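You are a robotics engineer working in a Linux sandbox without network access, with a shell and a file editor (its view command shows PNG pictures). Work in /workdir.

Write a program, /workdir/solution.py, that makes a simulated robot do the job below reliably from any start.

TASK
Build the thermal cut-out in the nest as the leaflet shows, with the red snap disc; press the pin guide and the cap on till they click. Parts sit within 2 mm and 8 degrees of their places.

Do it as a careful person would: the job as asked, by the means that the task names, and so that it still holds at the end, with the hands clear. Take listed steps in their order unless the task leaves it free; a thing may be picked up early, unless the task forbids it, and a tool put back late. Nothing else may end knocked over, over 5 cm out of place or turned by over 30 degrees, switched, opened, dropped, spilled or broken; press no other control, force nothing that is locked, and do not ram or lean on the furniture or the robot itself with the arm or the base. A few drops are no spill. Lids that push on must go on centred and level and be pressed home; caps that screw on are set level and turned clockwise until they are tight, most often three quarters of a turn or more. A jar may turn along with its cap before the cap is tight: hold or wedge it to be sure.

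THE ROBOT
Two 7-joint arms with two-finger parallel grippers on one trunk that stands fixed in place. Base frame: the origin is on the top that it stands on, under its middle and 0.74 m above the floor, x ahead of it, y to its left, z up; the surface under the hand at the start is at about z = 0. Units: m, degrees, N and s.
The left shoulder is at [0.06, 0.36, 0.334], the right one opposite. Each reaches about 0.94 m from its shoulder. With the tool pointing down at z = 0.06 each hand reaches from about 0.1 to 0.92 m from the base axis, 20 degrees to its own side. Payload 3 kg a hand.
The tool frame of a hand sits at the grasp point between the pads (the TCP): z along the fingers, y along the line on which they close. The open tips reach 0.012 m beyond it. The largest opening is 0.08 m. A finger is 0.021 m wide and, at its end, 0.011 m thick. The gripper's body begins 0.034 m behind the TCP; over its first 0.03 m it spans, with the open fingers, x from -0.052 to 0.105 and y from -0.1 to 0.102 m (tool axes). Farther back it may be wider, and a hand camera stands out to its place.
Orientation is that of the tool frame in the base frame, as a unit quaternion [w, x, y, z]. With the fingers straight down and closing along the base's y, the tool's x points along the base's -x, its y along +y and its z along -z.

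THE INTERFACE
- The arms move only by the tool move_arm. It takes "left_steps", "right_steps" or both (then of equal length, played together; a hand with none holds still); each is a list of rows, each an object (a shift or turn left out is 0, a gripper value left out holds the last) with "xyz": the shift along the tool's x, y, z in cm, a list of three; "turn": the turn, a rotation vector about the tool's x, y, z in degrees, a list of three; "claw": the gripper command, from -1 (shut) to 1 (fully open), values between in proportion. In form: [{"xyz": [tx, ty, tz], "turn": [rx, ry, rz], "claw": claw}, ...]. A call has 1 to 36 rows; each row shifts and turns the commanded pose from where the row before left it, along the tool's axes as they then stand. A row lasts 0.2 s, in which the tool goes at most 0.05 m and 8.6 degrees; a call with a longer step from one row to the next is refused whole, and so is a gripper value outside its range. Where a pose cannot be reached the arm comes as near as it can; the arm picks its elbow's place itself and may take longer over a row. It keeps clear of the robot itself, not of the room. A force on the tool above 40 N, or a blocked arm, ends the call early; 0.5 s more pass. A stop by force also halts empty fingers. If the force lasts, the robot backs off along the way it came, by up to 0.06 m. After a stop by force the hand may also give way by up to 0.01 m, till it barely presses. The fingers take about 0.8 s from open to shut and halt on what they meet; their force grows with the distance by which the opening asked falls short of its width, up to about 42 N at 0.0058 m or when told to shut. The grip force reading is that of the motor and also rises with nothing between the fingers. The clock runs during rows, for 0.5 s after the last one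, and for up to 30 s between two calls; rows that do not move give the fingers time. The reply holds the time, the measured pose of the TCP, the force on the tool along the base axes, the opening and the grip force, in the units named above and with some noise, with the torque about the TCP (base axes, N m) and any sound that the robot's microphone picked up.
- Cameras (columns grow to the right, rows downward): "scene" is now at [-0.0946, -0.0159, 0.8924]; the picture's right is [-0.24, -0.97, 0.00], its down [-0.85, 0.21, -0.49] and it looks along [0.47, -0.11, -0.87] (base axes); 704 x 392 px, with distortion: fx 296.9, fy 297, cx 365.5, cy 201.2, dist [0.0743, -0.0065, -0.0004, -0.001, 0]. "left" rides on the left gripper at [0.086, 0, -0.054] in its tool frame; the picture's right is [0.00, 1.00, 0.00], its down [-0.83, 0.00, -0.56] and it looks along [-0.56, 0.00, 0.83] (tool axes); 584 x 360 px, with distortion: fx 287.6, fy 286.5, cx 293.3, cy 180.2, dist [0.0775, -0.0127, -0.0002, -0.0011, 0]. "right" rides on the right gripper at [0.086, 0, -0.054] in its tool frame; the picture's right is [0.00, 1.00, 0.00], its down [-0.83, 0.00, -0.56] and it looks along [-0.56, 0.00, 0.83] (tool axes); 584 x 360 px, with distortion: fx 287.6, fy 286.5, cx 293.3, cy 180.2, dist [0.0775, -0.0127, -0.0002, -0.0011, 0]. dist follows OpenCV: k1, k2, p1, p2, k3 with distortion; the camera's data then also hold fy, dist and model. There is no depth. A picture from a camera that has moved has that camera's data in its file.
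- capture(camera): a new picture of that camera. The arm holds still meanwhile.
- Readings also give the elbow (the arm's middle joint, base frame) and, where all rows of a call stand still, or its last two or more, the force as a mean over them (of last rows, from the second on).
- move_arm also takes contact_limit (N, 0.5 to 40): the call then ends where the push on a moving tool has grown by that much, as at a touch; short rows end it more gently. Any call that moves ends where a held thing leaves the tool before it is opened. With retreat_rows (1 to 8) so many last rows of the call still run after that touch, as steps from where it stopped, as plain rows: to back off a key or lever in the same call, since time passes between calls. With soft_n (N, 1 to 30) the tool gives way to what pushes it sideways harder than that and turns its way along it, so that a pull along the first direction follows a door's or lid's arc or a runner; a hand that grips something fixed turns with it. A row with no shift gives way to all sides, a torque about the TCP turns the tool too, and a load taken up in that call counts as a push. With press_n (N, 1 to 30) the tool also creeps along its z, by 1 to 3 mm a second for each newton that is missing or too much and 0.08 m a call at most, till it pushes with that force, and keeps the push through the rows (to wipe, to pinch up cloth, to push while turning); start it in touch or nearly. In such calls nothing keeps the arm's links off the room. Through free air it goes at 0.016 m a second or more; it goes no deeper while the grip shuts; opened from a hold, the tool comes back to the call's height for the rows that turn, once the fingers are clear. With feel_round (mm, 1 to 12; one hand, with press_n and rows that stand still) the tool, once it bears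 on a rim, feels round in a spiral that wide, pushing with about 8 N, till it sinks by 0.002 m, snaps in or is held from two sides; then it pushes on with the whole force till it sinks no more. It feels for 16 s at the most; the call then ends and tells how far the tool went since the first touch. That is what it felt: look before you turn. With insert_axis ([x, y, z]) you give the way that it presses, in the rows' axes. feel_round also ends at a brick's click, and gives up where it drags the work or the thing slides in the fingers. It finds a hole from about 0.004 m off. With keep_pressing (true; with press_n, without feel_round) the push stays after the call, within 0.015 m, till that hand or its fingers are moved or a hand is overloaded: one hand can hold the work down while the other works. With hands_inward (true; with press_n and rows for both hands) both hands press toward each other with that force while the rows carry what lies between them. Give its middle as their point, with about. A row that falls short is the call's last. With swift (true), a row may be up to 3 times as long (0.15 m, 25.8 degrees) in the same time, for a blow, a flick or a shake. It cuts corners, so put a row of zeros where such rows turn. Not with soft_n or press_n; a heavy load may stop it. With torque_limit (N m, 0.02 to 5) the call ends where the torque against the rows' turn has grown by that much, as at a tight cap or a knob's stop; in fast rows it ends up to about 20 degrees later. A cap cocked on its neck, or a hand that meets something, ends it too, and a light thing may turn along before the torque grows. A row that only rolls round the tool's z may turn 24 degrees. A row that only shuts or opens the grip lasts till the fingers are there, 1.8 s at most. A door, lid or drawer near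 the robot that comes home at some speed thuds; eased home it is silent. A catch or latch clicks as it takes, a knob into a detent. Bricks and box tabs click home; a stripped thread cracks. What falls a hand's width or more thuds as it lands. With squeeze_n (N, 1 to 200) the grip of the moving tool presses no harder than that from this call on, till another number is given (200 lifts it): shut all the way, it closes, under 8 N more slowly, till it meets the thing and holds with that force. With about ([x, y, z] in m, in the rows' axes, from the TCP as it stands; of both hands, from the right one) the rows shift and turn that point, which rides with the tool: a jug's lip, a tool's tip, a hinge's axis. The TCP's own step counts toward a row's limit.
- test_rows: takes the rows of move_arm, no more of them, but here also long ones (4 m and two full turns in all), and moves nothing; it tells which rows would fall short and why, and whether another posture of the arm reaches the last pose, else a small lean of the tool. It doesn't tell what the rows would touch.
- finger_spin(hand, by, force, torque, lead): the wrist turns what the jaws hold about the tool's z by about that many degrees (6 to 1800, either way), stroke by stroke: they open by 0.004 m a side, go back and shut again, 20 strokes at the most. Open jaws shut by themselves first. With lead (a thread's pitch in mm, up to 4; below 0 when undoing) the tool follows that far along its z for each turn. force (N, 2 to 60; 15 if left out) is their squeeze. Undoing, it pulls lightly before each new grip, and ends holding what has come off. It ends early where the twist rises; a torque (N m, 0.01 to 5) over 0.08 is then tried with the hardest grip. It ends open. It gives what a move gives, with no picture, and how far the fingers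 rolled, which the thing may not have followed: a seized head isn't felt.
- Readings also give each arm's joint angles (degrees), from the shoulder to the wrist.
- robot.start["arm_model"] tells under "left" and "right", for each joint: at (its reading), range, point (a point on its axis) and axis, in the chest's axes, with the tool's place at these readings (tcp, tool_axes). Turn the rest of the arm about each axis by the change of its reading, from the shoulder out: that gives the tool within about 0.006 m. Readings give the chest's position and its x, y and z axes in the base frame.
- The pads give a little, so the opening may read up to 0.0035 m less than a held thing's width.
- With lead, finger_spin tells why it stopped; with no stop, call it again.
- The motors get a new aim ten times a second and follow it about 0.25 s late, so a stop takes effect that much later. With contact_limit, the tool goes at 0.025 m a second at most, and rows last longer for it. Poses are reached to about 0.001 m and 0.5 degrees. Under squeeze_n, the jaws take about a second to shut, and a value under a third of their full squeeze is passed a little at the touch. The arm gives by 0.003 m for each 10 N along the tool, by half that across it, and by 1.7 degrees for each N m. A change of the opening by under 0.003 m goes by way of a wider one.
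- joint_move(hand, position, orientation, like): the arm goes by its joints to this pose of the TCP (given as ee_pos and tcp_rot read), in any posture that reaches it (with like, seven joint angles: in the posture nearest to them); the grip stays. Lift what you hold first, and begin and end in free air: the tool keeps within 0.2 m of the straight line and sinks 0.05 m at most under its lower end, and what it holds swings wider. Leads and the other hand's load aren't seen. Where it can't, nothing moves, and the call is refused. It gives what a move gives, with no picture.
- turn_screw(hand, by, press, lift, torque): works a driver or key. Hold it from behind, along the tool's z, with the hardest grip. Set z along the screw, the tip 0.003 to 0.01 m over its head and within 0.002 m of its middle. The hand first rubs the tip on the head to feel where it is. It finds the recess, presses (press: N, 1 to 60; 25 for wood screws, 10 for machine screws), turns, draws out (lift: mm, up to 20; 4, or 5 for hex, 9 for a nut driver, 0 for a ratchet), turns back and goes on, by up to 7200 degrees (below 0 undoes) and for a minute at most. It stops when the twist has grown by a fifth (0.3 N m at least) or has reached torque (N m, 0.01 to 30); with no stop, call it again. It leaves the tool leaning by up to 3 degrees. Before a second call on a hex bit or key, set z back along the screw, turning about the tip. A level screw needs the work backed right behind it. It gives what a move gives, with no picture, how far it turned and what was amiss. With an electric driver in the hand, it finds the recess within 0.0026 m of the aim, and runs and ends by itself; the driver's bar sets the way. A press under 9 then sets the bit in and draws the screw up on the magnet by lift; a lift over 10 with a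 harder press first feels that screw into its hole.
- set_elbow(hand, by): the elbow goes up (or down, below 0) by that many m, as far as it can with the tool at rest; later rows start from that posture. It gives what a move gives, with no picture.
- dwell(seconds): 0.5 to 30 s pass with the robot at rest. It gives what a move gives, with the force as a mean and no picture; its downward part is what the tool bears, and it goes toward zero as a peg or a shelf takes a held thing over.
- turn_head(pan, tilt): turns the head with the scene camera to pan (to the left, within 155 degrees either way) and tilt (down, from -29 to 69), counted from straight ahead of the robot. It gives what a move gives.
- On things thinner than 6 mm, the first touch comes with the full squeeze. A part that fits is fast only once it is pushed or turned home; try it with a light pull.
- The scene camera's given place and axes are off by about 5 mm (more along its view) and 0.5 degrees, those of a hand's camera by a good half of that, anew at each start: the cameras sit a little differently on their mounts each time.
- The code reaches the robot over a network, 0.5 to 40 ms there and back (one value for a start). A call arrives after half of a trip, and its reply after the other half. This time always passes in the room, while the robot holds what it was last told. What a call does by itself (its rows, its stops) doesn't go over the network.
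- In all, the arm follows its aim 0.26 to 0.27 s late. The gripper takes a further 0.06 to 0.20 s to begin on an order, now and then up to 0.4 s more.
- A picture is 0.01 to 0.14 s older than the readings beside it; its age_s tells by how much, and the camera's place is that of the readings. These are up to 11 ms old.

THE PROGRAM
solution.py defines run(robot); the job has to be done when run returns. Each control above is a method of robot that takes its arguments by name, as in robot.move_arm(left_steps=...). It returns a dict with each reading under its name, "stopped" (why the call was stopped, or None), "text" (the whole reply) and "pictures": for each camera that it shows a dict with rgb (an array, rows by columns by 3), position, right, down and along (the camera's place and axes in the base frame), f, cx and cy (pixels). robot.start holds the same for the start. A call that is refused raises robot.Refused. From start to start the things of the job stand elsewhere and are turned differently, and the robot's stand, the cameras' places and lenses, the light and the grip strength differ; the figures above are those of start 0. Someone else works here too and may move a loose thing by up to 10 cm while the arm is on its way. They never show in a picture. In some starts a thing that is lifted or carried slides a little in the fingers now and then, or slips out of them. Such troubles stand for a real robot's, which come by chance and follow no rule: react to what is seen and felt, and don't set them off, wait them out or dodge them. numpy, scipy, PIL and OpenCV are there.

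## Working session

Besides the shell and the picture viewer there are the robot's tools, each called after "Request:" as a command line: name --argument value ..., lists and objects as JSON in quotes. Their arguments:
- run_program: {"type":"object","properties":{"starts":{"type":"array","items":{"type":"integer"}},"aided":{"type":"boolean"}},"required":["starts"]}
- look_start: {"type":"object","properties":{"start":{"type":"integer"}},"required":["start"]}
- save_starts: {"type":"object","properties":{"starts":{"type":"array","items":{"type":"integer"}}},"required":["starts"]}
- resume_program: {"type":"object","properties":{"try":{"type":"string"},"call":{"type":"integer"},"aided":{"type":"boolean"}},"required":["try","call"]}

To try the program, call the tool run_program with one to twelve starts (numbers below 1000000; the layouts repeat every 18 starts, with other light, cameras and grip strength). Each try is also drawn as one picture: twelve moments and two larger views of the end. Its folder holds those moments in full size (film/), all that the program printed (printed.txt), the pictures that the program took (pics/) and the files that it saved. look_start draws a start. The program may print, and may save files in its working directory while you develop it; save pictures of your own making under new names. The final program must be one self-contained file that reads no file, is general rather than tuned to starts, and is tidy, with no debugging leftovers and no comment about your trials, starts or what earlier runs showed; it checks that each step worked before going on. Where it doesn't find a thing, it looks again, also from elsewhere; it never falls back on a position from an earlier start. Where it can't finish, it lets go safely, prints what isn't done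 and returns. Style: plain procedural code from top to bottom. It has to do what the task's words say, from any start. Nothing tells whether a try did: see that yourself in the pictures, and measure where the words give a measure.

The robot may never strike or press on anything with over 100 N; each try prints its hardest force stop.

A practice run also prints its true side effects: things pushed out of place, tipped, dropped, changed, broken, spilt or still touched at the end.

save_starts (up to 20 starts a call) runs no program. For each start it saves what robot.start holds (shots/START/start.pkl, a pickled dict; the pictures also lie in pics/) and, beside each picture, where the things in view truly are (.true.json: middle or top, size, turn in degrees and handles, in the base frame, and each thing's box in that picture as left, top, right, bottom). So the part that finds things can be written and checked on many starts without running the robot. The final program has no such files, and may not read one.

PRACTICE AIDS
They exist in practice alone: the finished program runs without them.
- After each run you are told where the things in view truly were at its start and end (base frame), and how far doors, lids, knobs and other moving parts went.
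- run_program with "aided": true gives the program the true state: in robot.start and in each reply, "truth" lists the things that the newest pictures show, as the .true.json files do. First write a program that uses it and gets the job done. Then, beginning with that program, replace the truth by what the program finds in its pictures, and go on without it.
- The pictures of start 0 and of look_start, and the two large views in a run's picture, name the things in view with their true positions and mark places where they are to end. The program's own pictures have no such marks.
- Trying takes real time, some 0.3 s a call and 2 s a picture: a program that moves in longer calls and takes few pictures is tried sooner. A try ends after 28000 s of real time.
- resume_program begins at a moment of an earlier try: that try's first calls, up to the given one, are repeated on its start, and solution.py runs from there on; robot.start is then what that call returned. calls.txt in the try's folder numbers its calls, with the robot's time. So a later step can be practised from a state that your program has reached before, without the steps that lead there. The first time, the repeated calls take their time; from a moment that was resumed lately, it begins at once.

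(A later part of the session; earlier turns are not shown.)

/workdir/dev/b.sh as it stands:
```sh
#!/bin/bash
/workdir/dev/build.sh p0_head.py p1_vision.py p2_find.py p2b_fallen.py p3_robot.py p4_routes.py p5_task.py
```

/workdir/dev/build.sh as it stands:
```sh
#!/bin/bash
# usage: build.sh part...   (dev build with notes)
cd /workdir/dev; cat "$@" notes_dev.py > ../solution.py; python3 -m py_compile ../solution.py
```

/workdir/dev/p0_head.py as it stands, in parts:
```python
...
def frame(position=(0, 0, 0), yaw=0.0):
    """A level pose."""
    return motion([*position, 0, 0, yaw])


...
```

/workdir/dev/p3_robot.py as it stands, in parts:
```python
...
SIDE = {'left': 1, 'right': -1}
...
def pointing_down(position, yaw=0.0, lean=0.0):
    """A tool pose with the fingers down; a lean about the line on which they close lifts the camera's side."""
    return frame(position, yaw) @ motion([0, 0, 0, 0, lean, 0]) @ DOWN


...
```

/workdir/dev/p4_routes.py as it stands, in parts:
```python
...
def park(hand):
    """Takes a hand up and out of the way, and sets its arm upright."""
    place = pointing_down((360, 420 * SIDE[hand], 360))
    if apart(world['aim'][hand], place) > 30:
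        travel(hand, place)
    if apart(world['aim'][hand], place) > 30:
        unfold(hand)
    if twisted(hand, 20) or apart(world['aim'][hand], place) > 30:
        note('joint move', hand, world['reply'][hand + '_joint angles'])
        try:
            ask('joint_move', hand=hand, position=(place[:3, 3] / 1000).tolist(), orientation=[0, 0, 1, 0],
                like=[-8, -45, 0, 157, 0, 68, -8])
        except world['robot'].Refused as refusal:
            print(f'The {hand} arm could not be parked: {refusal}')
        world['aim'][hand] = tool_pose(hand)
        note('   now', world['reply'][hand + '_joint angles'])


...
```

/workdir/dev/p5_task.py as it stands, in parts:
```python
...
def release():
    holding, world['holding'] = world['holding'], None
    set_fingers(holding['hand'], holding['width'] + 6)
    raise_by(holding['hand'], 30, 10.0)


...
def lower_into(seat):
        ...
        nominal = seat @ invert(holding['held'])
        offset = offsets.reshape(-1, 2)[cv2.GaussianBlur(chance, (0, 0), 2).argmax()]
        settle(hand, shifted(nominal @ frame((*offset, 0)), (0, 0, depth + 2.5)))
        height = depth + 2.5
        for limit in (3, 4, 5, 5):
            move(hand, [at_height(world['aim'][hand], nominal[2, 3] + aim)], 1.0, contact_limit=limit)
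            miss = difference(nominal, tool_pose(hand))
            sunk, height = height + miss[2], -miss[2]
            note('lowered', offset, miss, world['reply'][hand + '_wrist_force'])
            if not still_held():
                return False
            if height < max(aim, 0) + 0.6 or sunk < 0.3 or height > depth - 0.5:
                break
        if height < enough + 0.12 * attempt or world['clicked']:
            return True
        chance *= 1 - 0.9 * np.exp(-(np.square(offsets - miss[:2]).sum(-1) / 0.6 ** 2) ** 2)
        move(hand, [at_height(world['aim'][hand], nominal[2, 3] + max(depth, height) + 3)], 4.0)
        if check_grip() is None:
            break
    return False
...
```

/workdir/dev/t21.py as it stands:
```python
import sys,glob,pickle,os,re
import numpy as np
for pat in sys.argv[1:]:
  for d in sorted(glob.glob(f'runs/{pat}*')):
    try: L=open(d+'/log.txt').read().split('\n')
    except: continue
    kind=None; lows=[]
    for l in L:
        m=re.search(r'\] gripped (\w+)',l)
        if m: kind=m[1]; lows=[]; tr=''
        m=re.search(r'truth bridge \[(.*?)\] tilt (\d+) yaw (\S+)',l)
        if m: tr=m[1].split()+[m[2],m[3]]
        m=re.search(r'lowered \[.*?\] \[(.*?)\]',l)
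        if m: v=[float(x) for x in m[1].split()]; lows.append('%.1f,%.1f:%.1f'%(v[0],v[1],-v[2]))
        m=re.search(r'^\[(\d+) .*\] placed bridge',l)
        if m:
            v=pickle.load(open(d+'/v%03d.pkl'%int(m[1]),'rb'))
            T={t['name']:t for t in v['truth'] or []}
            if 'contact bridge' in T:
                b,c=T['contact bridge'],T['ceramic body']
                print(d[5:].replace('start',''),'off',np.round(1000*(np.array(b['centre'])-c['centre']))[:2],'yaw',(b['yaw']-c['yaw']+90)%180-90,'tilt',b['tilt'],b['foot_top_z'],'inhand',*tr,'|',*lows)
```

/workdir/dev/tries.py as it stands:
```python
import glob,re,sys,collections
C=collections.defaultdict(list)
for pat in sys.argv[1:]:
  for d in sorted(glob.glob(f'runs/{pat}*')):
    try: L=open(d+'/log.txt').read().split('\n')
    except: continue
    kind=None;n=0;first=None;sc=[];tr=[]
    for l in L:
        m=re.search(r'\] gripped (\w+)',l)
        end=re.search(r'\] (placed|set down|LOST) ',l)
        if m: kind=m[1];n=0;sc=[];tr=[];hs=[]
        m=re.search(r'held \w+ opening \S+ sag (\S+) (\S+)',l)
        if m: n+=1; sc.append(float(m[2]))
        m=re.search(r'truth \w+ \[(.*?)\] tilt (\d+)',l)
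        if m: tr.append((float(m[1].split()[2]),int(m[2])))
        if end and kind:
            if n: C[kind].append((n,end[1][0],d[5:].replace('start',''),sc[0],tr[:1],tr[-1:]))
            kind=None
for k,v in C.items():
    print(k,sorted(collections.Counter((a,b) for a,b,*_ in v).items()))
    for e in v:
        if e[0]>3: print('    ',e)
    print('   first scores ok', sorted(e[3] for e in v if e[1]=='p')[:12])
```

View /workdir/runs/033_start119/film.png

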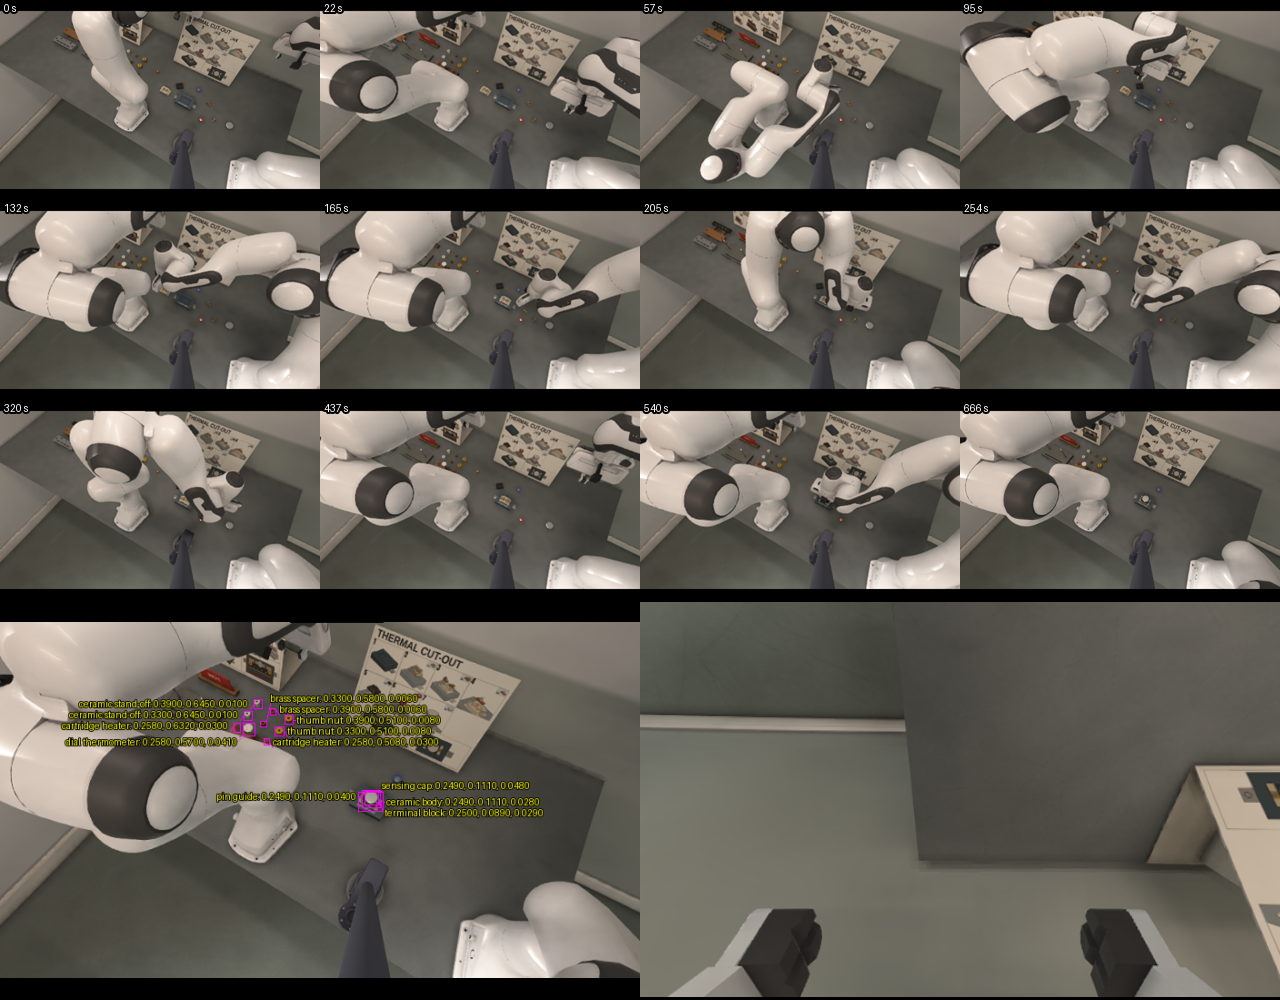

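```bash
cd /workdir; for d in runs/033_* runs/031_*; do echo -n "$d: "; grep "  test" $d/log.txt | sed -E 's/.*test (left|right).*\(row [0-9]+: ([^;(]*).*/\1 \2/' | sort | uniq -c | tr '\n' ';' | sed 's/  */ /g'; echo; done; grep "other arm" runs/033_start134/log.txt runs/033_start118/log.txt runs/033_start124/log.txt runs/033_start121/log.txt | cut -c1-170 | awk 'NR%8==1' | sed 's/  */ /g'
```

```text
runs/033_start117: 
runs/033_start118:  21 left the arm would meet the other arm; 9 left the arm would meet the robot's body; 8 right the arm would meet the robot's body;
runs/033_start119:  2 left joint 2, 4 at its end ; 20 left joint 4 at its end ; 5 left the arm would meet the robot's body; 690 right the arm would meet the other arm;
runs/033_start120:  13 right the arm would meet the other arm;
runs/033_start121:  61 left the arm would meet the other arm;
runs/033_start122:  1 left the arm would meet the robot's body;
runs/033_start123: 
runs/033_start124:  10 left joint 2, 4 at its end ; 3 left joint 4 at its end ; 1 right the arm would meet the other arm; 2 right the arm would meet the robot's body;
runs/033_start125: 
runs/033_start134:  50 left joint 2, 4 at its end ; 2 left the arm would meet the other arm; 46 left the arm would meet the robot's body; 1 right joint 1 at its end ; 24 right the arm would meet the other arm; 20 right the arm would meet the robot's body;
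runs/031_start108:  5 left joint 1 at its end ; 4 left joint 1, 2 at its end ; 12 right the arm would meet the robot's body;
runs/031_start109:  7 left the arm would meet the robot's body; 1 right the arm would meet the robot's body;
runs/031_start110:  1 right joint 1, 7 at its end ;
runs/031_start111: 
runs/031_start112:  2 left the arm would meet the robot's body; 1 right the arm would meet the other arm; 2 right the arm would meet the robot's body;
runs/031_start113:  1 left joint 2, 4 at its end ; 35 left the arm would meet the robot's body; 6 right joint 2, 4 at its end ; 2 right the arm would meet the robot's body;
runs/031_start114: 
runs/031_start115: 
runs/031_start116:  52 left joint 2, 4 at its end ; 2 left joint 2, 4, 7 at its end ; 5 left the arm would meet the other arm; 186 left the arm would meet the robot's body; 6 right joint 1 at its end ; 4 right joint 1, 2 at its end ; 21 right the arm would meet the other arm; 29 right the arm would meet the robot's body;
runs/033_start134/log.txt:[92 102s 170w] test right [ 67.66 120.92 20.1 176.16 0. ] row 4, 5 (row 4: the arm would meet the other arm; short by 0.022 m and 0.0 de
runs/033_start134/log.txt:[115 129s 186w] test right [ 67.62 121.11 20.1 -3.98 0. ] row 1, 2 (row 1: the arm would meet the other arm; short by 0.231 m and 92.0 
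runs/033_start134/log.txt:[123 129s 192w] test right [ 67.62 121.11 20.1 86.02 0. ] row 1, 2 (row 1: the arm would meet the other arm; short by 0.231 m and 20.0 
runs/033_start134/log.txt:[340 252s 368w] test left [ 69.79 -243.55 130. -81.4 0. ] row 2 (row 2: the arm would meet the other arm; short by 0.085 m and 2.0 
runs/033_start118/log.txt:[256 293s 392w] test left [300.01 32.6 18.41 -90.16 12. ] row 5, 6 (row 5: the arm would meet the other arm; short by 0.075 m and 0.0 de
runs/033_start118/log.txt:[264 293s 402w] test left [298.08 31.71 18.41 -40.16 12. ] row 5, 6, 7 (row 5: the arm would meet the other arm; short by 0.075 m and 0.0
runs/033_start121/log.txt:[130 167s 208w] test left [ 342.27 -313.66 130. -87. 0. ] row 2 (row 2: the arm would meet the other arm; short by 0.044 m and 5.0 
runs/033_start121/log.txt:[142 172s 216w] test left [ 341.2 -326.25 53.1 -88. 0. ] row 2, 3, 4 (row 2: the arm would meet the other arm; short by 0.063 m an
runs/033_start121/log.txt:[150 172s 219w] test left [ 341.2 -326.25 14.1 -88. 0. ] row 1, 2, 3, 4 (row 1: the arm would meet the other arm; short by 0.054 m
runs/033_start121/log.txt:[158 172s 223w] test left [ 341.2 -326.25 14.1 -88. 0. ] row 1, 2, 3, 4 (row 1: the arm would meet the other arm; short by 0.117 m
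runs/033_start121/log.txt:[166 172s 236w] test left [ 341.2 -326.25 14.1 92. 0. ] row 2, 3, 4, 5 (row 2: the arm would meet the other arm; short by 0.063 m
runs/033_start121/log.txt:[174 172s 250w] test left [ 341.2 -326.25 14.1 -88. 0. ] row 1, 2, 3, 4 (row 1: the arm would meet the other arm; short by 0.054 m
runs/033_start121/log.txt:[182 172s 253w] test left [ 341.2 -326.25 14.1 -88. 0. ] row 1, 2, 3, 4 (row 1: the arm would meet the other arm; short by 0.117 m
runs/033_start121/log.txt:[190 172s 268w] test left [ 341.2 -326.25 14.1 92. 0. ] row 2, 3, 4, 5 (row 2: the arm would meet the other arm; short by 0.063 m
```

```bash
cd /workdir; ls runs/033_start119/film | tail -5; python3 - <<'E'
import cv2,glob,numpy as np
ims=[]
for d in sorted(glob.glob('runs/031_*'))+sorted(glob.glob('runs/033_*'))[:9]:
    im=cv2.imread(d+'/film.png'); h,w=im.shape[:2]
    ims.append(cv2.resize(im[602:,640:],(320,198)))
cv2.imwrite('m1.png',np.vstack([np.hstack(ims[i:i+6][:6]) for i in range(0,18,6)]))
E
```

```text
07_254s.png
08_320s.png
09_437s.png
10_540s.png
11_666s.png
```

View /workdir/m1.png

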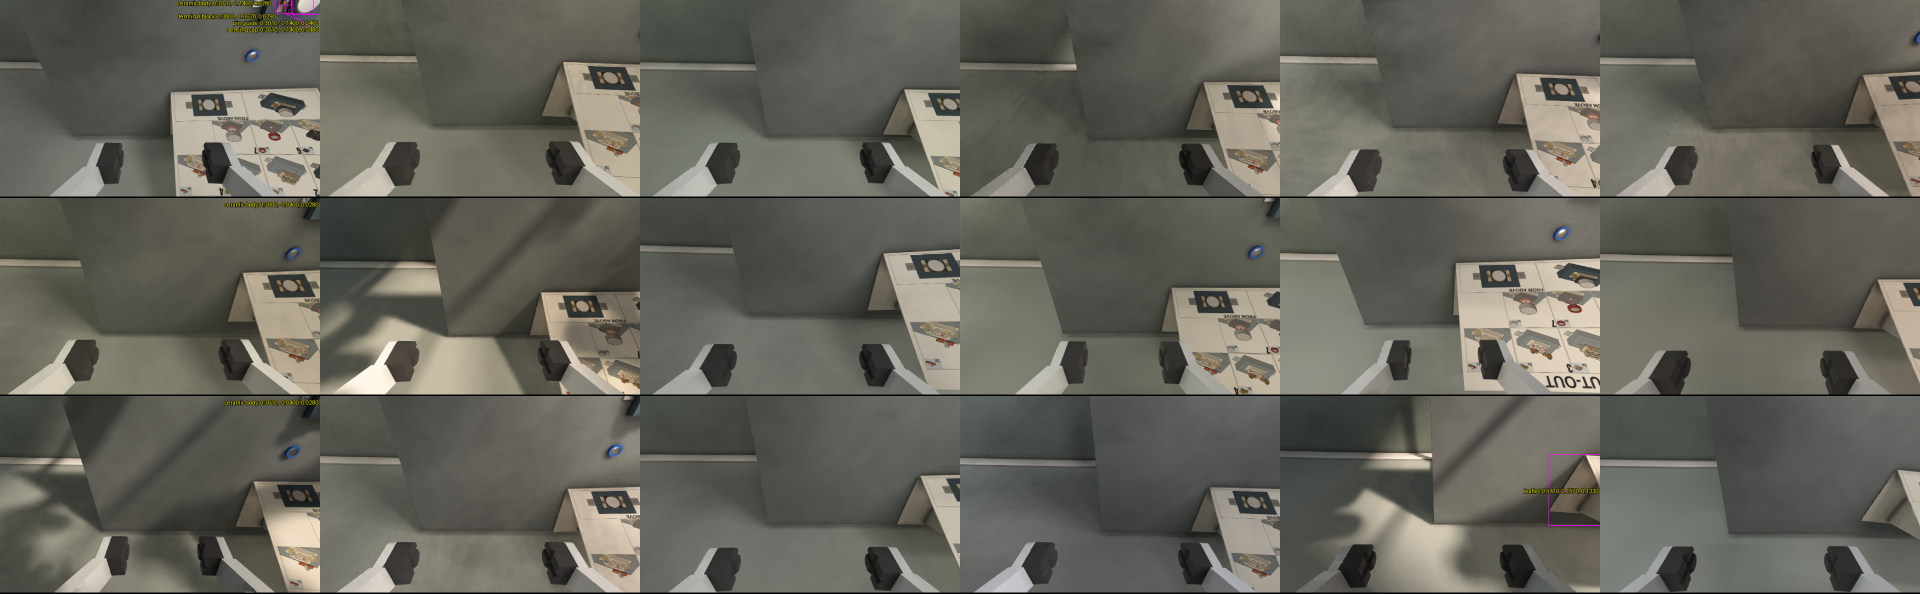

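```bash
cd /workdir; python3 - <<'E'
def sub(f,a,b):
    s=open('dev/'+f).read(); assert s.count(a)==1,(f,a,s.count(a)); open('dev/'+f,'w').write(s.replace(a,b))
sub('p4_routes.py',"place = pointing_down((360, 420 * SIDE[hand], 360))","place = pointing_down((380, 620 * SIDE[hand], 360))")
sub('p4_routes.py',"like=[-8, -45, 0, 157, 0, 68, -8]","like=[-39, -25, 0, 140, 0, 65, -39]")
sub('p5_task.py',"""world['reply'][hand + '_wrist_force'])
    release()
    return secure""","""world['reply'][hand + '_wrist_force'])
        seat = seat @ frame((0.6, 0, 0))
    release()
    return secure""")
E
dev/b.sh
```

```text
(no output)
```

Request:
run_program --starts '[126,127,128,129,130,131,132,133,137,152,139,136]' --aided true

```text
start 126: the program ran to its end; ended at 773 s after 613 calls; force stops 0; side effects: none; picture: runs/034_start126/film.png
truly, at the start (base frame, m): ceramic body middle [0.28, 0.079, 0.012], turned -107.0 degrees; terminal block middle [0.367, -0.187, 0.007], turned 148.0 degrees; terminal block middle [0.184, -0.17, 0.007], turned -119.0 degrees; contact bridge middle [0.222, -0.082, 0.007], turned -82.0 degrees; red snap disc middle [0.43, -0.006, 0.004], turned 122.0 degrees; pin guide middle [0.431, -0.342, 0.006], turned 84.0 degrees; sensing cap middle [0.448, -0.07, 0.006], turned 169.0 degrees; leaflet middle [0.622, -0.176, 0.133], turned -88.0 degrees; thumb nut middle [0.44, 0.26, 0.008], turned 90.0 degrees; blue snap disc middle [0.42, -0.18, 0.004], turned 90.0 degrees; thumb nut middle [0.38, 0.26, 0.008], turned 90.0 degrees; brass spacer middle [0.44, 0.33, 0.006], turned -90.0 degrees; cartridge heater middle [0.308, 0.258, 0.03], turned -90.0 degrees; brass spacer middle [0.38, 0.33, 0.006], turned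 -90.0 degrees; dial thermometer middle [0.308, 0.32, 0.041], turned -90.0 degrees; ceramic stand-off middle [0.44, 0.395, 0.01], turned -90.0 degrees
truly, at the end (base frame, m): ceramic body middle [0.301, -0.141, 0.028], turned -90.0 degrees; terminal block middle [0.301, -0.119, 0.029], turned 90.0 degrees; pin guide middle [0.301, -0.141, 0.04], turned 90.0 degrees; sensing cap middle [0.301, -0.141, 0.048], turned 49.0 degrees; finger guard middle [0.44, 0.57, 0.036], turned -90.0 degrees; leaflet middle [0.624, 0.57, 0.133], turned -90.0 degrees; cartridge heater middle [0.308, 0.382, 0.03], turned -90.0 degrees; ceramic stand-off middle [0.38, 0.395, 0.01], turned -90.0 degrees; ceramic stand-off middle [0.44, 0.395, 0.01], turned -90.0 degrees; dial thermometer middle [0.308, 0.32, 0.041], turned -90.0 degrees; sample switch middle [0.252, 0.386, 0.022], turned -90.0 degrees
The guide has slipped from the fingers.
The disc has slipped from the fingers.
The cut-out is built.

start 127: the program ran to its end; ended at 693 s after 646 calls; force stops 0; side effects: none; picture: runs/034_start127/film.png
truly, at the start (base frame, m): ceramic body middle [0.163, 0.058, 0.012], turned 32.0 degrees; terminal block middle [0.19, -0.29, 0.007], turned 15.0 degrees; terminal block middle [0.354, -0.091, 0.007], turned 28.0 degrees; contact bridge middle [0.035, -0.132, 0.007], turned 172.0 degrees; red snap disc middle [0.262, 0.148, 0.004], turned -115.0 degrees; pin guide middle [0.352, 0.097, 0.006], turned 46.0 degrees; sensing cap middle [0.268, -0.106, 0.006], turned -77.0 degrees; leaflet middle [0.549, 0.001, 0.133], turned -94.0 degrees; thumb nut middle [0.39, 0.41, 0.008], turned 90.0 degrees; thumb nut middle [0.33, 0.41, 0.008], turned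 90.0 degrees; blue snap disc middle [0.37, -0.03, 0.004], turned 90.0 degrees; brass spacer middle [0.39, 0.48, 0.006], turned -90.0 degrees; cartridge heater middle [0.258, 0.408, 0.03], turned -90.0 degrees; dial thermometer middle [0.258, 0.47, 0.041], turned -90.0 degrees; brass spacer middle [0.33, 0.48, 0.006], turned -90.0 degrees; ceramic stand-off middle [0.39, 0.545, 0.01], turned -90.0 degrees
truly, at the end (base frame, m): ceramic body middle [0.251, 0.011, 0.028], turned 90.0 degrees; terminal block middle [0.251, 0.032, 0.029], turned 90.0 degrees; red snap disc middle [0.251, 0.011, 0.046], turned -119.0 degrees; pin guide middle [0.251, 0.011, 0.04], turned 90.0 degrees; sensing cap middle [0.251, 0.011, 0.048], turned -81.0 degrees; finger guard middle [0.39, 0.72, 0.036], turned -90.0 degrees; leaflet middle [0.573, 0.72, 0.133], turned -90.0 degrees; ceramic stand-off middle [0.39, 0.545, 0.01], turned -90.0 degrees; ceramic stand-off middle [0.33, 0.545, 0.01], turned -90.0 degrees; brass spacer middle [0.39, 0.48, 0.006], turned -90.0 degrees; thumb nut middle [0.39, 0.41, 0.008], turned 90.0 degrees; thumb nut middle [0.33, 0.41, 0.008], turned 90.0 degrees
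The terminal has slipped from the fingers.
The cut-out is built.

start 128: the program ran to its end; ended at 457 s after 359 calls; force stops 0; side effects: none; picture: runs/034_start128/film.png
truly, at the start (base frame, m): ceramic body middle [0.164, 0.045, 0.012], turned 0.0 degrees; terminal block middle [0.348, -0.129, 0.007], turned 21.0 degrees; terminal block middle [0.419, -0.055, 0.007], turned -55.0 degrees; contact bridge middle [0.455, -0.112, 0.007], turned -20.0 degrees; red snap disc middle [0.346, 0.174, 0.004], turned 21.0 degrees; pin guide middle [0.178, 0.127, 0.006], turned -85.0 degrees; sensing cap middle [0.415, -0.167, 0.006], turned -8.0 degrees; leaflet middle [0.62, 0.094, 0.133], turned -91.0 degrees; thumb nut middle [0.44, 0.46, 0.008], turned 90.0 degrees; blue snap disc middle [0.42, 0.02, 0.004], turned 90.0 degrees; thumb nut middle [0.38, 0.46, 0.008], turned 90.0 degrees; brass spacer middle [0.44, 0.53, 0.006], turned -90.0 degrees
truly, at the end (base frame, m): ceramic body middle [0.3, 0.061, 0.028], turned -90.0 degrees; terminal block middle [0.299, 0.082, 0.029], turned 90.0 degrees; terminal block middle [0.3, 0.039, 0.029], turned -90.0 degrees; pin guide middle [0.3, 0.061, 0.04], turned -90.0 degrees; sensing cap middle [0.3, 0.061, 0.048], turned 23.0 degrees; dial thermometer middle [0.308, 0.52, 0.041], turned -90.0 degrees; cartridge heater middle [0.308, 0.582, 0.03], turned -90.0 degrees; ceramic stand-off middle [0.38, 0.595, 0.01], turned -90.0 degrees; ceramic stand-off middle [0.44, 0.595, 0.01], turned -90.0 degrees; brass spacer middle [0.38, 0.53, 0.006], turned -90.0 degrees; brass spacer middle [0.44, 0.53, 0.006], turned -90.0 degrees; thumb nut middle [0.38, 0.46, 0.008], turned 90.0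 degrees; thumb nut middle [0.44, 0.46, 0.008], turned 90.0 degrees; leaflet middle [0.624, 0.77, 0.133], turned -90.0 degrees
The cut-out is built.

start 129: the program ran to its end; ended at 615 s after 477 calls; force stops 0; side effects: none; picture: runs/034_start129/film.png
truly, at the start (base frame, m): ceramic body middle [0.273, 0.215, 0.012], turned 73.0 degrees; terminal block middle [0.259, -0.253, 0.007], turned 21.0 degrees; terminal block middle [0.356, -0.186, 0.007], turned -3.0 degrees; contact bridge middle [0.139, 0.024, 0.007], turned 7.0 degrees; red snap disc middle [0.204, 0.058, 0.004], turned -144.0 degrees; pin guide middle [0.241, -0.028, 0.006], turned 133.0 degrees; sensing cap middle [0.376, -0.073, 0.006], turned 37.0 degrees; leaflet middle [0.589, 0.025, 0.133], turned -91.0 degrees; blue snap disc middle [0.42, 0.02, 0.004], turned 90.0 degrees; thumb nut middle [0.44, 0.46, 0.008], turned 90.0 degrees; thumb nut middle [0.38, 0.46, 0.008], turned 90.0 degrees; brass spacer middle [0.44, 0.53, 0.006], turned -90.0 degrees; cartridge heater middle [0.308, 0.458, 0.03], turned -90.0 degrees; brass spacer middle [0.38, 0.53, 0.006], turned -90.0 degrees
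truly, at the end (base frame, m): ceramic body middle [0.3, 0.061, 0.028], turned 90.0 degrees; terminal block middle [0.3, 0.082, 0.029], turned 90.0 degrees; red snap disc middle [0.3, 0.061, 0.046], turned 157.0 degrees; pin guide middle [0.3, 0.061, 0.04], turned 91.0 degrees; sensing cap middle [0.3, 0.061, 0.048], turned 38.0 degrees; dial thermometer middle [0.308, 0.52, 0.041], turned -90.0 degrees; cartridge heater middle [0.308, 0.582, 0.03], turned -90.0 degrees; ceramic stand-off middle [0.38, 0.595, 0.01], turned -90.0 degrees; ceramic stand-off middle [0.44, 0.595, 0.01], turned -90.0 degrees; brass spacer middle [0.38, 0.53, 0.006], turned -90.0 degrees; brass spacer middle [0.44, 0.53, 0.006], turned -90.0 degrees; thumb nut middle [0.38, 0.46, 0.008], turned 90.0 degrees; thumb nut middle [0.44, 0.46, 0.008], turned 90.0 degrees; leaflet middle [0.623, 0.77, 0.133], turned -90.0 degrees
The bridge has slipped from the fingers.
The cut-out is built.

start 130: the program ran to its end; ended at 575 s after 442 calls; force stops 0; side effects: none; picture: runs/034_start130/film.png
truly, at the start (base frame, m): ceramic body middle [0.183, 0.261, 0.012], turned -23.0 degrees; terminal block middle [0.43, 0.049, 0.007], turned 126.0 degrees; terminal block middle [0.231, -0.231, 0.007], turned -28.0 degrees; contact bridge middle [0.164, -0.192, 0.007], turned 74.0 degrees; red snap disc middle [0.226, -0.17, 0.004], turned -132.0 degrees; pin guide middle [0.155, -0.078, 0.006], turned 148.0 degrees; sensing cap middle [0.365, -0.122, 0.006], turned -152.0 degrees; leaflet middle [0.572, -0.008, 0.133], turned -93.0 degrees; blue snap disc middle [0.37, -0.03, 0.004], turned 90.0 degrees; thumb nut middle [0.39, 0.41, 0.008], turned 90.0 degrees
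truly, at the end (base frame, m): ceramic body middle [0.251, 0.011, 0.028], turned -90.0 degrees; terminal block middle [0.25, 0.032, 0.029], turned 90.0 degrees; terminal block middle [0.251, -0.011, 0.029], turned -90.0 degrees; red snap disc middle [0.251, 0.011, 0.046], turned -132.0 degrees; pin guide middle [0.251, 0.011, 0.04], turned -90.0 degrees; sensing cap middle [0.251, 0.011, 0.048], turned 178.0 degrees; finger guard middle [0.39, 0.72, 0.036], turned -90.0 degrees; leaflet middle [0.574, 0.72, 0.133], turned -90.0 degrees; ceramic stand-off middle [0.39, 0.545, 0.01], turned -90.0 degrees; ceramic stand-off middle [0.33, 0.545, 0.01], turned -90.0 degrees; brass spacer middle [0.39, 0.48, 0.006], turned -90.0 degrees; thumb nut middle [0.39, 0.41, 0.008], turned 90.0 degrees; thumb nut middle [0.33, 0.41, 0.008], turned 90.0 degrees
The cut-out is built.

start 131: the program ran to its end; ended at 489 s after 372 calls; force stops 0; side effects: none; picture: runs/034_start131/film.png
truly, at the start (base frame, m): ceramic body middle [0.284, 0.243, 0.012], turned 154.0 degrees; terminal block middle [0.317, -0.06, 0.007], turned 34.0 degrees; terminal block middle [0.383, -0.166, 0.007], turned 153.0 degrees; contact bridge middle [0.267, 0.125, 0.007], turned -108.0 degrees; red snap disc middle [0.181, 0.059, 0.004], turned -180.0 degrees; pin guide middle [0.104, -0.055, 0.006], turned 17.0 degrees; sensing cap middle [0.268, -0.131, 0.006], turned -44.0 degrees; leaflet middle [0.555, 0.083, 0.133], turned -88.0 degrees; blue snap disc middle [0.37, -0.03, 0.004], turned 90.0 degrees; thumb nut middle [0.39, 0.41, 0.008], turned 90.0 degrees; thumb nut middle [0.33, 0.41, 0.008], turned 90.0 degrees; brass spacer middle [0.39, 0.48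, 0.006], turned -90.0 degrees; cartridge heater middle [0.258, 0.408, 0.03], turned -90.0 degrees; dial thermometer middle [0.258, 0.47, 0.041], turned -90.0 degrees; brass spacer middle [0.33, 0.48, 0.006], turned -90.0 degrees; ceramic stand-off middle [0.39, 0.545, 0.01], turned -90.0 degrees
truly, at the end (base frame, m): ceramic body middle [0.251, 0.011, 0.028], turned 90.0 degrees; terminal block middle [0.251, 0.032, 0.029], turned 90.0 degrees; red snap disc middle [0.251, 0.011, 0.046], turned 121.0 degrees; pin guide middle [0.251, 0.011, 0.04], turned -90.0 degrees; sensing cap middle [0.251, 0.011, 0.048], turned -45.0 degrees; finger guard middle [0.39, 0.72, 0.036], turned -90.0 degrees; leaflet middle [0.574, 0.72, 0.133], turned -90.0 degrees; ceramic stand-off middle [0.39, 0.545, 0.01], turned -90.0 degrees; ceramic stand-off middle [0.33, 0.545, 0.01], turned -90.0 degrees; brass spacer middle [0.39, 0.48, 0.006], turned -90.0 degrees; brass spacer middle [0.33, 0.48, 0.006], turned -90.0 degrees; thumb nut middle [0.39, 0.41, 0.008], turned 90.0 degrees; thumb nut middle [0.33, 0.41, 0.008], turned 90.0 degrees
The cut-out is built.

start 132: the program ran to its end; ended at 610 s after 476 calls; force stops 0; side effects: none; picture: runs/034_start132/film.png
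truly, at the start (base frame, m): ceramic body middle [0.222, 0.144, 0.012], turned -29.0 degrees; terminal block middle [0.345, 0.041, 0.007], turned -150.0 degrees; terminal block middle [0.231, -0.199, 0.007], turned -44.0 degrees; contact bridge middle [0.287, -0.289, 0.007], turned -121.0 degrees; red snap disc middle [0.418, -0.148, 0.004], turned 4.0 degrees; pin guide middle [0.209, -0.072, 0.006], turned 165.0 degrees; sensing cap middle [0.191, -0.146, 0.006], turned -95.0 degrees; leaflet middle [0.564, 0.023, 0.133], turned -89.0 degrees; blue snap disc middle [0.42, -0.08, 0.004], turned 90.0 degrees
truly, at the end (base frame, m): ceramic body middle [0.3, -0.04, 0.028], turned -90.0 degrees; terminal block middle [0.3, -0.018, 0.029], turned 90.0 degrees; pin guide middle [0.3, -0.04, 0.04], turned -90.0 degrees; sensing cap middle [0.3, -0.04, 0.048], turned -65.0 degrees; finger guard middle [0.44, 0.67, 0.036], turned -90.0 degrees; dial thermometer middle [0.308, 0.42, 0.041], turned -90.0 degrees; leaflet middle [0.624, 0.67, 0.133], turned -90.0 degrees; ceramic stand-off middle [0.38, 0.495, 0.01], turned -90.0 degrees; ceramic stand-off middle [0.44, 0.495, 0.01], turned -90.0 degrees; brass spacer middle [0.38, 0.43, 0.006], turned -90.0 degrees; brass spacer middle [0.44, 0.43, 0.006], turned -90.0 degrees; cartridge heater middle [0.308, 0.358, 0.03], turned -90.0 degrees; thumb nut middle [0.38, 0.36, 0.008], turned 90.0 degrees; thumb nut middle [0.44, 0.36, 0.008], turned 90.0 degrees; sample switch middle [0.252, 0.354, 0.022], turned -90.0 degrees
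The bridge has slipped from the fingers.
The cut-out is built.

start 133: the program ran to its end; ended at 509 s after 390 calls; force stops 0; side effects: none; picture: runs/034_start133/film.png
truly, at the start (base frame, m): ceramic body middle [0.198, 0.177, 0.012], turned 178.0 degrees; red snap disc middle [0.203, 0.052, 0.004], turned -28.0 degrees; pin guide middle [0.445, -0.07, 0.006], turned -57.0 degrees; sensing cap middle [0.365, -0.079, 0.006], turned 18.0 degrees; leaflet middle [0.634, -0.025, 0.133], turned -90.0 degrees; blue snap disc middle [0.42, 0.02, 0.004], turned 90.0 degrees; thumb nut middle [0.44, 0.46, 0.008], turned 90.0 degrees; thumb nut middle [0.38, 0.46, 0.008], turned 90.0 degrees; cartridge heater middle [0.308, 0.458, 0.03], turned -90.0 degrees
truly, at the end (base frame, m): ceramic body middle [0.301, 0.061, 0.028], turned 90.0 degrees; terminal block middle [0.301, 0.082, 0.029], turned 90.0 degrees; contact bridge middle [0.301, 0.061, 0.035], turned 90.0 degrees; red snap disc middle [0.3, 0.061, 0.046], turned -88.0 degrees; pin guide middle [0.301, 0.061, 0.04], turned -90.0 degrees; sensing cap middle [0.301, 0.061, 0.048], turned 48.0 degrees; ceramic stand-off middle [0.38, 0.595, 0.01], turned -90.0 degrees; ceramic stand-off middle [0.44, 0.595, 0.01], turned -90.0 degrees; brass spacer middle [0.38, 0.53, 0.006], turned -90.0 degrees; brass spacer middle [0.44, 0.53, 0.006], turned -90.0 degrees; thumb nut middle [0.38, 0.46, 0.008], turned 90.0 degrees; thumb nut middle [0.44, 0.46, 0.008], turned 90.0 degrees; leaflet middle [0.623, 0.77, 0.133], turned -90.0 degrees
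The cut-out is built.

start 137: the program ran to its end; ended at 732 s after 563 calls; force stops 0; side effects: none; picture: runs/034_start137/film.png
truly, at the start (base frame, m): ceramic body middle [0.253, 0.257, 0.012], turned -92.0 degrees; terminal block middle [0.23, -0.097, 0.007], turned -17.0 degrees; terminal block middle [0.311, -0.028, 0.007], turned 61.0 degrees; contact bridge middle [0.352, 0.378, 0.007], turned -76.0 degrees; red snap disc middle [0.194, -0.031, 0.004], turned -12.0 degrees; pin guide middle [0.332, 0.192, 0.006], turned -51.0 degrees; sensing cap middle [0.243, -0.189, 0.006], turned 78.0 degrees; leaflet middle [0.584, 0.119, 0.133], turned -90.0 degrees; thumb nut middle [0.39, 0.51, 0.008], turned 90.0 degrees; thumb nut middle [0.33, 0.51, 0.008], turned 90.0 degrees; blue snap disc middle [0.37, 0.07, 0.004], turned 90.0 degrees; cartridge heater middle [0.258, 0.508, 0.03], turned -90.0 degrees; dial thermometer middle [0.258, 0.57, 0.041], turned -90.0 degrees; brass spacer middle [0.39, 0.58, 0.006], turned -90.0 degrees; brass spacer middle [0.33, 0.58, 0.006], turned -90.0 degrees
truly, at the end (base frame, m): ceramic body middle [0.251, 0.111, 0.028], turned -90.0 degrees; pin guide middle [0.251, 0.111, 0.04], turned 90.0 degrees; sensing cap middle [0.251, 0.111, 0.048], turned 64.0 degrees; dial thermometer middle [0.258, 0.57, 0.041], turned -90.0 degrees; ceramic stand-off middle [0.39, 0.645, 0.01], turned -90.0 degrees; ceramic stand-off middle [0.33, 0.645, 0.01], turned -90.0 degrees; brass spacer middle [0.39, 0.58, 0.006], turned -90.0 degrees; brass spacer middle [0.33, 0.58, 0.006], turned -90.0 degrees; thumb nut middle [0.39, 0.51, 0.008], turned 90.0 degrees; thumb nut middle [0.33, 0.51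, 0.008], turned 90.0 degrees; leaflet middle [0.573, 0.82, 0.133], turned -90.0 degrees
The cut-out is built.

start 152: the program ran to its end; ended at 688 s after 701 calls; force stops 0; side effects: none; picture: runs/034_start152/film.png
truly, at the start (base frame, m): ceramic body middle [0.067, 0.121, 0.012], turned -4.0 degrees; terminal block middle [0.069, -0.244, 0.007], turned -82.0 degrees; terminal block middle [0.318, -0.263, 0.007], turned 98.0 degrees; contact bridge middle [0.269, -0.083, 0.007], turned -173.0 degrees; red snap disc middle [0.346, 0.045, 0.004], turned 153.0 degrees; pin guide middle [0.096, -0.099, 0.006], turned 28.0 degrees; sensing cap middle [0.176, 0.121, 0.006], turned 13.0 degrees; leaflet middle [0.502, 0.009, 0.133], turned -88.0 degrees; blue snap disc middle [0.32, -0.03, 0.004], turned 90.0 degrees; thumb nut middle [0.34, 0.41, 0.008], turned 90.0 degrees; thumb nut middle [0.28, 0.41, 0.008], turned 90.0 degrees; cartridge heater middle [0.208, 0.408, 0.03], turned -90.0 degrees; brass spacer middle [0.34, 0.48, 0.006], turned -90.0 degrees
truly, at the end (base frame, m): ceramic body middle [0.2, 0.011, 0.028], turned -90.0 degrees; terminal block middle [0.201, -0.011, 0.029], turned -90.0 degrees; terminal block middle [0.2, 0.033, 0.029], turned 90.0 degrees; red snap disc middle [0.201, 0.011, 0.046], turned 32.0 degrees; pin guide middle [0.2, 0.011, 0.04], turned 90.0 degrees; sensing cap middle [0.2, 0.011, 0.048], turned -17.0 degrees; leaflet middle [0.524, 0.72, 0.133], turned -90.0 degrees; finger guard middle [0.34, 0.72, 0.036], turned -90.0 degrees; ceramic stand-off middle [0.34, 0.545, 0.01], turned -90.0 degrees; brass spacer middle [0.34, 0.48, 0.006], turned -90.0 degrees; thumb nut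 middle [0.34, 0.41, 0.008], turned 90.0 degrees; thumb nut middle [0.28, 0.41, 0.008], turned 90.0 degrees
The cut-out is built.

start 139: the program ran to its end; ended at 563 s after 457 calls; force stops 0; side effects: none; picture: runs/034_start139/film.png
truly, at the start (base frame, m): ceramic body middle [0.116, 0.17, 0.012], turned 133.0 degrees; terminal block middle [0.378, -0.085, 0.007], turned -126.0 degrees; terminal block middle [0.341, -0.313, 0.007], turned -88.0 degrees; contact bridge middle [0.431, -0.15, 0.007], turned 54.0 degrees; red snap disc middle [0.175, -0.123, 0.004], turned 86.0 degrees; pin guide middle [0.435, 0.077, 0.006], turned 75.0 degrees; sensing cap middle [0.419, -0.004, 0.006], turned -96.0 degrees; leaflet middle [0.625, 0.055, 0.133], turned -88.0 degrees; thumb nut middle [0.44, 0.36, 0.008], turned 90.0 degrees; blue snap disc middle [0.42, -0.08, 0.004], turned 90.0 degrees; thumb nut middle [0.38, 0.36, 0.008], turned 90.0 degrees
truly, at the end (base frame, m): ceramic body middle [0.301, -0.04, 0.028], turned 90.0 degrees; terminal block middle [0.3, -0.018, 0.029], turned 90.0 degrees; pin guide middle [0.301, -0.04, 0.04], turned -90.0 degrees; sensing cap middle [0.301, -0.04, 0.048], turned -65.0 degrees; finger guard middle [0.44, 0.67, 0.036], turned -90.0 degrees; dial thermometer middle [0.308, 0.42, 0.041], turned -90.0 degrees; leaflet middle [0.623, 0.67, 0.133], turned -90.0 degrees; ceramic stand-off middle [0.38, 0.495, 0.01], turned -90.0 degrees; ceramic stand-off middle [0.44, 0.495, 0.01], turned -90.0 degrees; cartridge heater middle [0.308, 0.358, 0.03], turned -90.0 degrees; thumb nut middle [0.38, 0.36, 0.008], turned 90.0 degrees; thumb nut middle [0.44, 0.36, 0.008], turned 90.0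 degrees; sample switch middle [0.252, 0.354, 0.022], turned -90.0 degrees
The cut-out is built.

start 136: the program ran to its end; ended at 598 s after 713 calls; force stops 0; side effects: none; picture: runs/034_start136/film.png
truly, at the start (base frame, m): ceramic body middle [0.302, 0.176, 0.012], turned -90.0 degrees; terminal block middle [0.327, -0.091, 0.007], turned 77.0 degrees; terminal block middle [0.155, -0.127, 0.007], turned 5.0 degrees; contact bridge middle [0.212, -0.317, 0.007], turned 174.0 degrees; red snap disc middle [0.18, -0.016, 0.004], turned -112.0 degrees; pin guide middle [0.186, -0.189, 0.006], turned 3.0 degrees; sensing cap middle [0.333, -0.19, 0.006], turned 105.0 degrees; leaflet middle [0.533, -0.168, 0.133], turned -89.0 degrees; thumb nut middle [0.39, 0.31, 0.008], turned 90.0 degrees; blue snap disc middle [0.37, -0.13, 0.004], turned 90.0 degrees; thumb nut middle [0.33, 0.31, 0.008], turned 90.0 degrees; brass spacer middle [0.39, 0.38, 0.006], turned -90.0 degrees; cartridge heater middle [0.258, 0.308, 0.03], turned -90.0 degrees; dial thermometer middle [0.258, 0.37, 0.041], turned -90.0 degrees
truly, at the end (base frame, m): ceramic body middle [0.251, -0.09, 0.028], turned -90.0 degrees; terminal block middle [0.251, -0.069, 0.029], turned 90.0 degrees; pin guide middle [0.251, -0.09, 0.04], turned 90.0 degrees; sensing cap middle [0.251, -0.09, 0.048], turned 74.0 degrees; finger guard middle [0.39, 0.62, 0.036], turned -90.0 degrees; leaflet middle [0.573, 0.62, 0.133], turned -90.0 degrees; ceramic stand-off middle [0.39, 0.445, 0.01], turned -90.0 degrees; ceramic stand-off middle [0.33, 0.445, 0.01], turned -90.0 degrees; dial thermometer middle [0.258, 0.37, 0.041], turned -90.0 degrees; brass spacer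 middle [0.39, 0.38, 0.006], turned -90.0 degrees; brass spacer middle [0.33, 0.38, 0.006], turned -90.0 degrees
The cut-out is built.
```

```bash
cd /workdir; cp solution.py dev/sol_034.py; python3 dev/sum.py 034 170 | grep -v "set down"; python3 dev/t21.py 034 | cut -c1-60; python3 dev/tries.py 034 | grep -v first
```

```text
== 034_start126 [613 773s 1280w] end | lowers 16 placed 7 plans 12 failed tests 1
   [199] plan aside terminal left [ 367.11 -186.54 13.6 -32.98 0. ] to [380. 60.11 0. 97.02 0. ] cost 3.02
   [248] held terminal opening 10.80 sag 1.50 0.39
   [327] held guide opening 45.50 sag 2.50 0.46
   [329] LOST guide [ 432.02 -341.14 0. 83.5 0. ] [ 362.6 -237.4 75.4 -3.21 0.23]
   [346] RECOVER guide [ 414.67 -315.2 ] 4 [ 353.02 -231.28 3.99 -72.08 8.33] [0.14 0.05 0.99] 0.31
   [363] RECOVER guide [ 379.96 -263.33] 4 [ 349.91 -225.6 0.65 109.53 1.28] [ 0.02 -0.01 1. ] 0.56
   [391] held guide opening 35.40 sag 6.00 0.60
   [468] LOST disc [430.74 -5.69 0. -0. 0. ] [417.9 -21.5 79. -39.52 0.23]
   [485] RECOVER disc [424.32 -13.6 ] 4 [424.91 -14.22 0.18 135.42 0.69] [0. 0.01 1. ] 0.72
   [510] held disc opening 28.50 sag 2.00 0.68
== 034_start127 [646 693s 1246w] end | lowers 12 placed 7 plans 10 failed tests 133
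   [47] unfold left [298.1 337.1 249.9 7. 0.26] [99.54 -9.57]
   [247] plan aside terminal left [ 194.85 -289.18 16.98 -166.19 30. ] to [ 260. -189.93 0. -36.19 0. ] cost 4.28
   [270] LOST terminal [ 188.24 -289.89 0. 11.05 0. ] [ 233.6 -235.5 69.6 165.37 29.79]
   [286] RECOVER terminal [ 210.92 -262.7 ] 3 [ 189.33 -289.41 0.72 6.41 3.49] [-0.05 -0.03 1. ] 0.51
   [337] plan aside terminal left [ 197.42 -288.5 17.09 -173.59 33. ] to [ 260. -189.93 0. -43.59 0. ] cost 4.83
   [591] held cap opening 39.90 sag 4.50 0.47
== 034_start128 [359 457s 877w] end | lowers 8 placed 7 plans 7 failed tests 0
== 034_start129 [477 615s 1077w] end | lowers 8 placed 7 plans 10 failed tests 2
   [115] held body opening 39.10 sag 3.00 0.58
   [149] held body opening 39.20 sag 2.50 0.56
   [287] LOST bridge [138.75 23.8 0. 6.11 0. ] [215.9 41.3 70.2 140.23 0.51]
   [304] RECOVER bridge [177.32 32.55] 4 [157.04 27.38 0.38 9.79 3.92] [ 0. -0.07 1. ] 0.51
== 034_start130 [442 575s 1048w] end | lowers 9 placed 7 plans 10 failed tests 9
   [97] plan aside body right [184.94 259.63 15.41 156.57 12. ] to [320. 150.01 0. -73.43 0. ] cost 3.67
   [195] plan aside terminal left [430.39 49.32 13.6 -9.42 0. ] to [380. 130.01 0. 125.58 0. ] cost 4.60
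   [224] found again terminal [369.23 131.85 0. 170.7 0. ] 0.59
== 034_start131 [372 488s 983w] end | lowers 7 placed 7 plans 7 failed tests 24
   [47] unfold left [298.5 346.5 255.5 6.65 0.51] [99.84 -5.65]
== 034_start132 [476 610s 1117w] end | lowers 12 placed 7 plans 12 failed tests 1
   [167] plan aside terminal left [ 344.1 41.34 13.6 -151.07 0. ] to [ 380. 140.24 0. -151.07 0. ] cost 2.99
   [248] LOST bridge [ 286.43 -289.38 0. 58.91 0. ] [ 295.3 -123.8 72.3 -100.55 0.7 ]
   [265] RECOVER bridge [ 288.64 -247.98] 4 [ 287.11 -286.47 0.28 -131.6 1.31] [-0.01 0.02 1. ] 0.45
   [356] hover disc [ 422.01 -148.84 0. -0. 0. ] [ 3.59 -1.22 0. 0. 0. 0. ] 0.02
   [367] found again disc [ 342.18 -126.37 0. -0. 0. ] 0.80
   [372] plan aside disc right [ 342.18 -126.37 13.6 120. 0. ] to [320. 100.24 0. -0. 0. ] cost 2.36
== 034_start133 [390 509s 974w] end | lowers 12 placed 7 plans 8 failed tests 0
   [171] plan aside terminal right [ 464.92 -155.58 13.6 -27.69 0. ] to [ 380. -159.89 0. -17.69 0. ] cost 2.35
== 034_start136 [713 598s 1360w] end | lowers 10 placed 7 plans 11 failed tests 266
   [154] hover terminal [325.3 -93.87 0. 72.33 0. ] [-3.82 0.73 0. 0. 0. -3.59] 0.03
   [163] found again terminal [383.64 -77.45 0. 27.99 0. ] 0.68
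   [167] plan aside terminal left [ 380.03 -79.37 16.29 -152.01 20. ] to [280. 50.27 0. 77.99 0. ] cost 3.97
   [529] plan aside bridge left [ 217.78 -311.88 19.98 -140.63 30. ] to [300. 30.27 0. 44.37 0. ] cost 5.10
== 034_start137 [563 732s 1162w] end | lowers 13 placed 7 plans 13 failed tests 19
   [358] hover cap [ 247.5 -190.59 0. -0. 0. ] [ 4.08 -1.06 0. 0. 0. 0. ] 0.02
   [365] found again cap [ 182.51 -157.73 0. -0. 0. ] 0.65
   [367] plan aside cap left [ 182.51 -157.73 13.6 -120. 0. ] to [240. -29.85 0. -0. 0. ] cost 1.69
   [417] held cap opening 39.90 sag 2.00 0.54
   [473] pressed cap right 15 [-0.34 -1.44 -4.2 -0.16 -0.03 -0.02] [0.6, -0.9, 15.8] False
   [492] RECOVER cap [250.01 109.82] 4 [250.06 111.59 45.48 -82.89 9.73] [ 0.16 -0.06 0.99] 0.55
   [496] plan aside cap right [250.34 112.48 64.6 82.11 0. ] to [300. -9.85 0. -82.89 0. ] cost 5.06
== 034_start139 [457 563s 1011w] end | lowers 8 placed 7 plans 12 failed tests 1
   [112] held body opening 38.80 sag 5.00 0.50
   [165] hover terminal [ 338.44 -316.7 0. -82.28 0. ] [ 3.41 -2.51 0. 0. 0. 5. ] 0.01
   [177] found again terminal [ 347.39 -238.75 0. -54.15 0. ] 0.58
   [179] plan aside terminal left [ 347.42 -238.79 13.6 -54.15 0. ] to [ 240. -159.77 0. -104.15 0. ] cost 2.38
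   [242] plan aside terminal right [379.05 -86.13 13.6 145.74 0. ] to [240. 80.23 0. 135.74 0. ] cost 3.06
== 034_start152 [701 688s 1205w] end | lowers 19 placed 7 plans 10 failed tests 194
   [50] unfold left [216. 227.9 276.3 6.65 0.41] [ 76.31 -64.62]
   [116] unfold right [ 67.41 119.99 290. 86.08 20. ] [0. 0.]
   [241] plan aside body right [ 69.83 120.94 15.41 175.98 12. ] to [260. 130.01 0. -54.02 0. ] cost 2.80
   [446] plan aside terminal left [ 68.38 -236.63 17.09 -81.66 33. ] to [ 240. -149.99 0. 178.34 0. ] cost 5.92
   [521] placed terminal [200.41 -13.98 22. -89.61 0. ] [1.73 0.14 0. 0. 0. 0.39] 0.51
034_126 off [-1. -1.] yaw 0.0 tilt 0 [0.028, 0.042] inhand -
034_127 off [0. 0.] yaw 0.0 tilt 0 [0.028, 0.042] inhand 0.7
034_128 off [-1.  0.] yaw 1.0 tilt 0 [0.028, 0.042] inhand -
034_129 off [-1.  0.] yaw 1.0 tilt 0 [0.028, 0.042] inhand -
034_130 off [ 0. -1.] yaw 0.0 tilt 0 [0.028, 0.042] inhand 1
034_131 off [ 0. -1.] yaw -1.0 tilt 0 [0.028, 0.042] inhand 
034_132 off [0. 1.] yaw 0.0 tilt 0 [0.028, 0.042] inhand -1.
034_133 off [0. 1.] yaw 0.0 tilt 0 [0.028, 0.042] inhand 0.5
034_136 off [-1.  0.] yaw 0.0 tilt 0 [0.028, 0.042] inhand 0
034_137 off [0. 1.] yaw 0.0 tilt 0 [0.028, 0.042] inhand 0.1
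034_139 off [0. 0.] yaw 1.0 tilt 0 [0.028, 0.042] inhand -0.
034_152 off [0. 1.] yaw 2.0 tilt 0 [0.028, 0.042] inhand 1.3
body [((1, 'p'), 7), ((1, 's'), 3), ((2, 'p'), 4), ((3, 'p'), 1)]
terminal [((1, 'p'), 21), ((2, 'p'), 2), ((7, 'p'), 1)]
     (7, 'p', '034_152', 0.45, [(0.31, 0)], [(0.15, 0)])
bridge [((1, 'p'), 12)]
guide [((1, 'L'), 1), ((1, 'p'), 12), ((1, 's'), 1)]
disc [((1, 'p'), 9), ((1, 's'), 1), ((2, 'p'), 3)]
cap [((1, 'p'), 12), ((1, 's'), 1), ((2, 's'), 1)]
```

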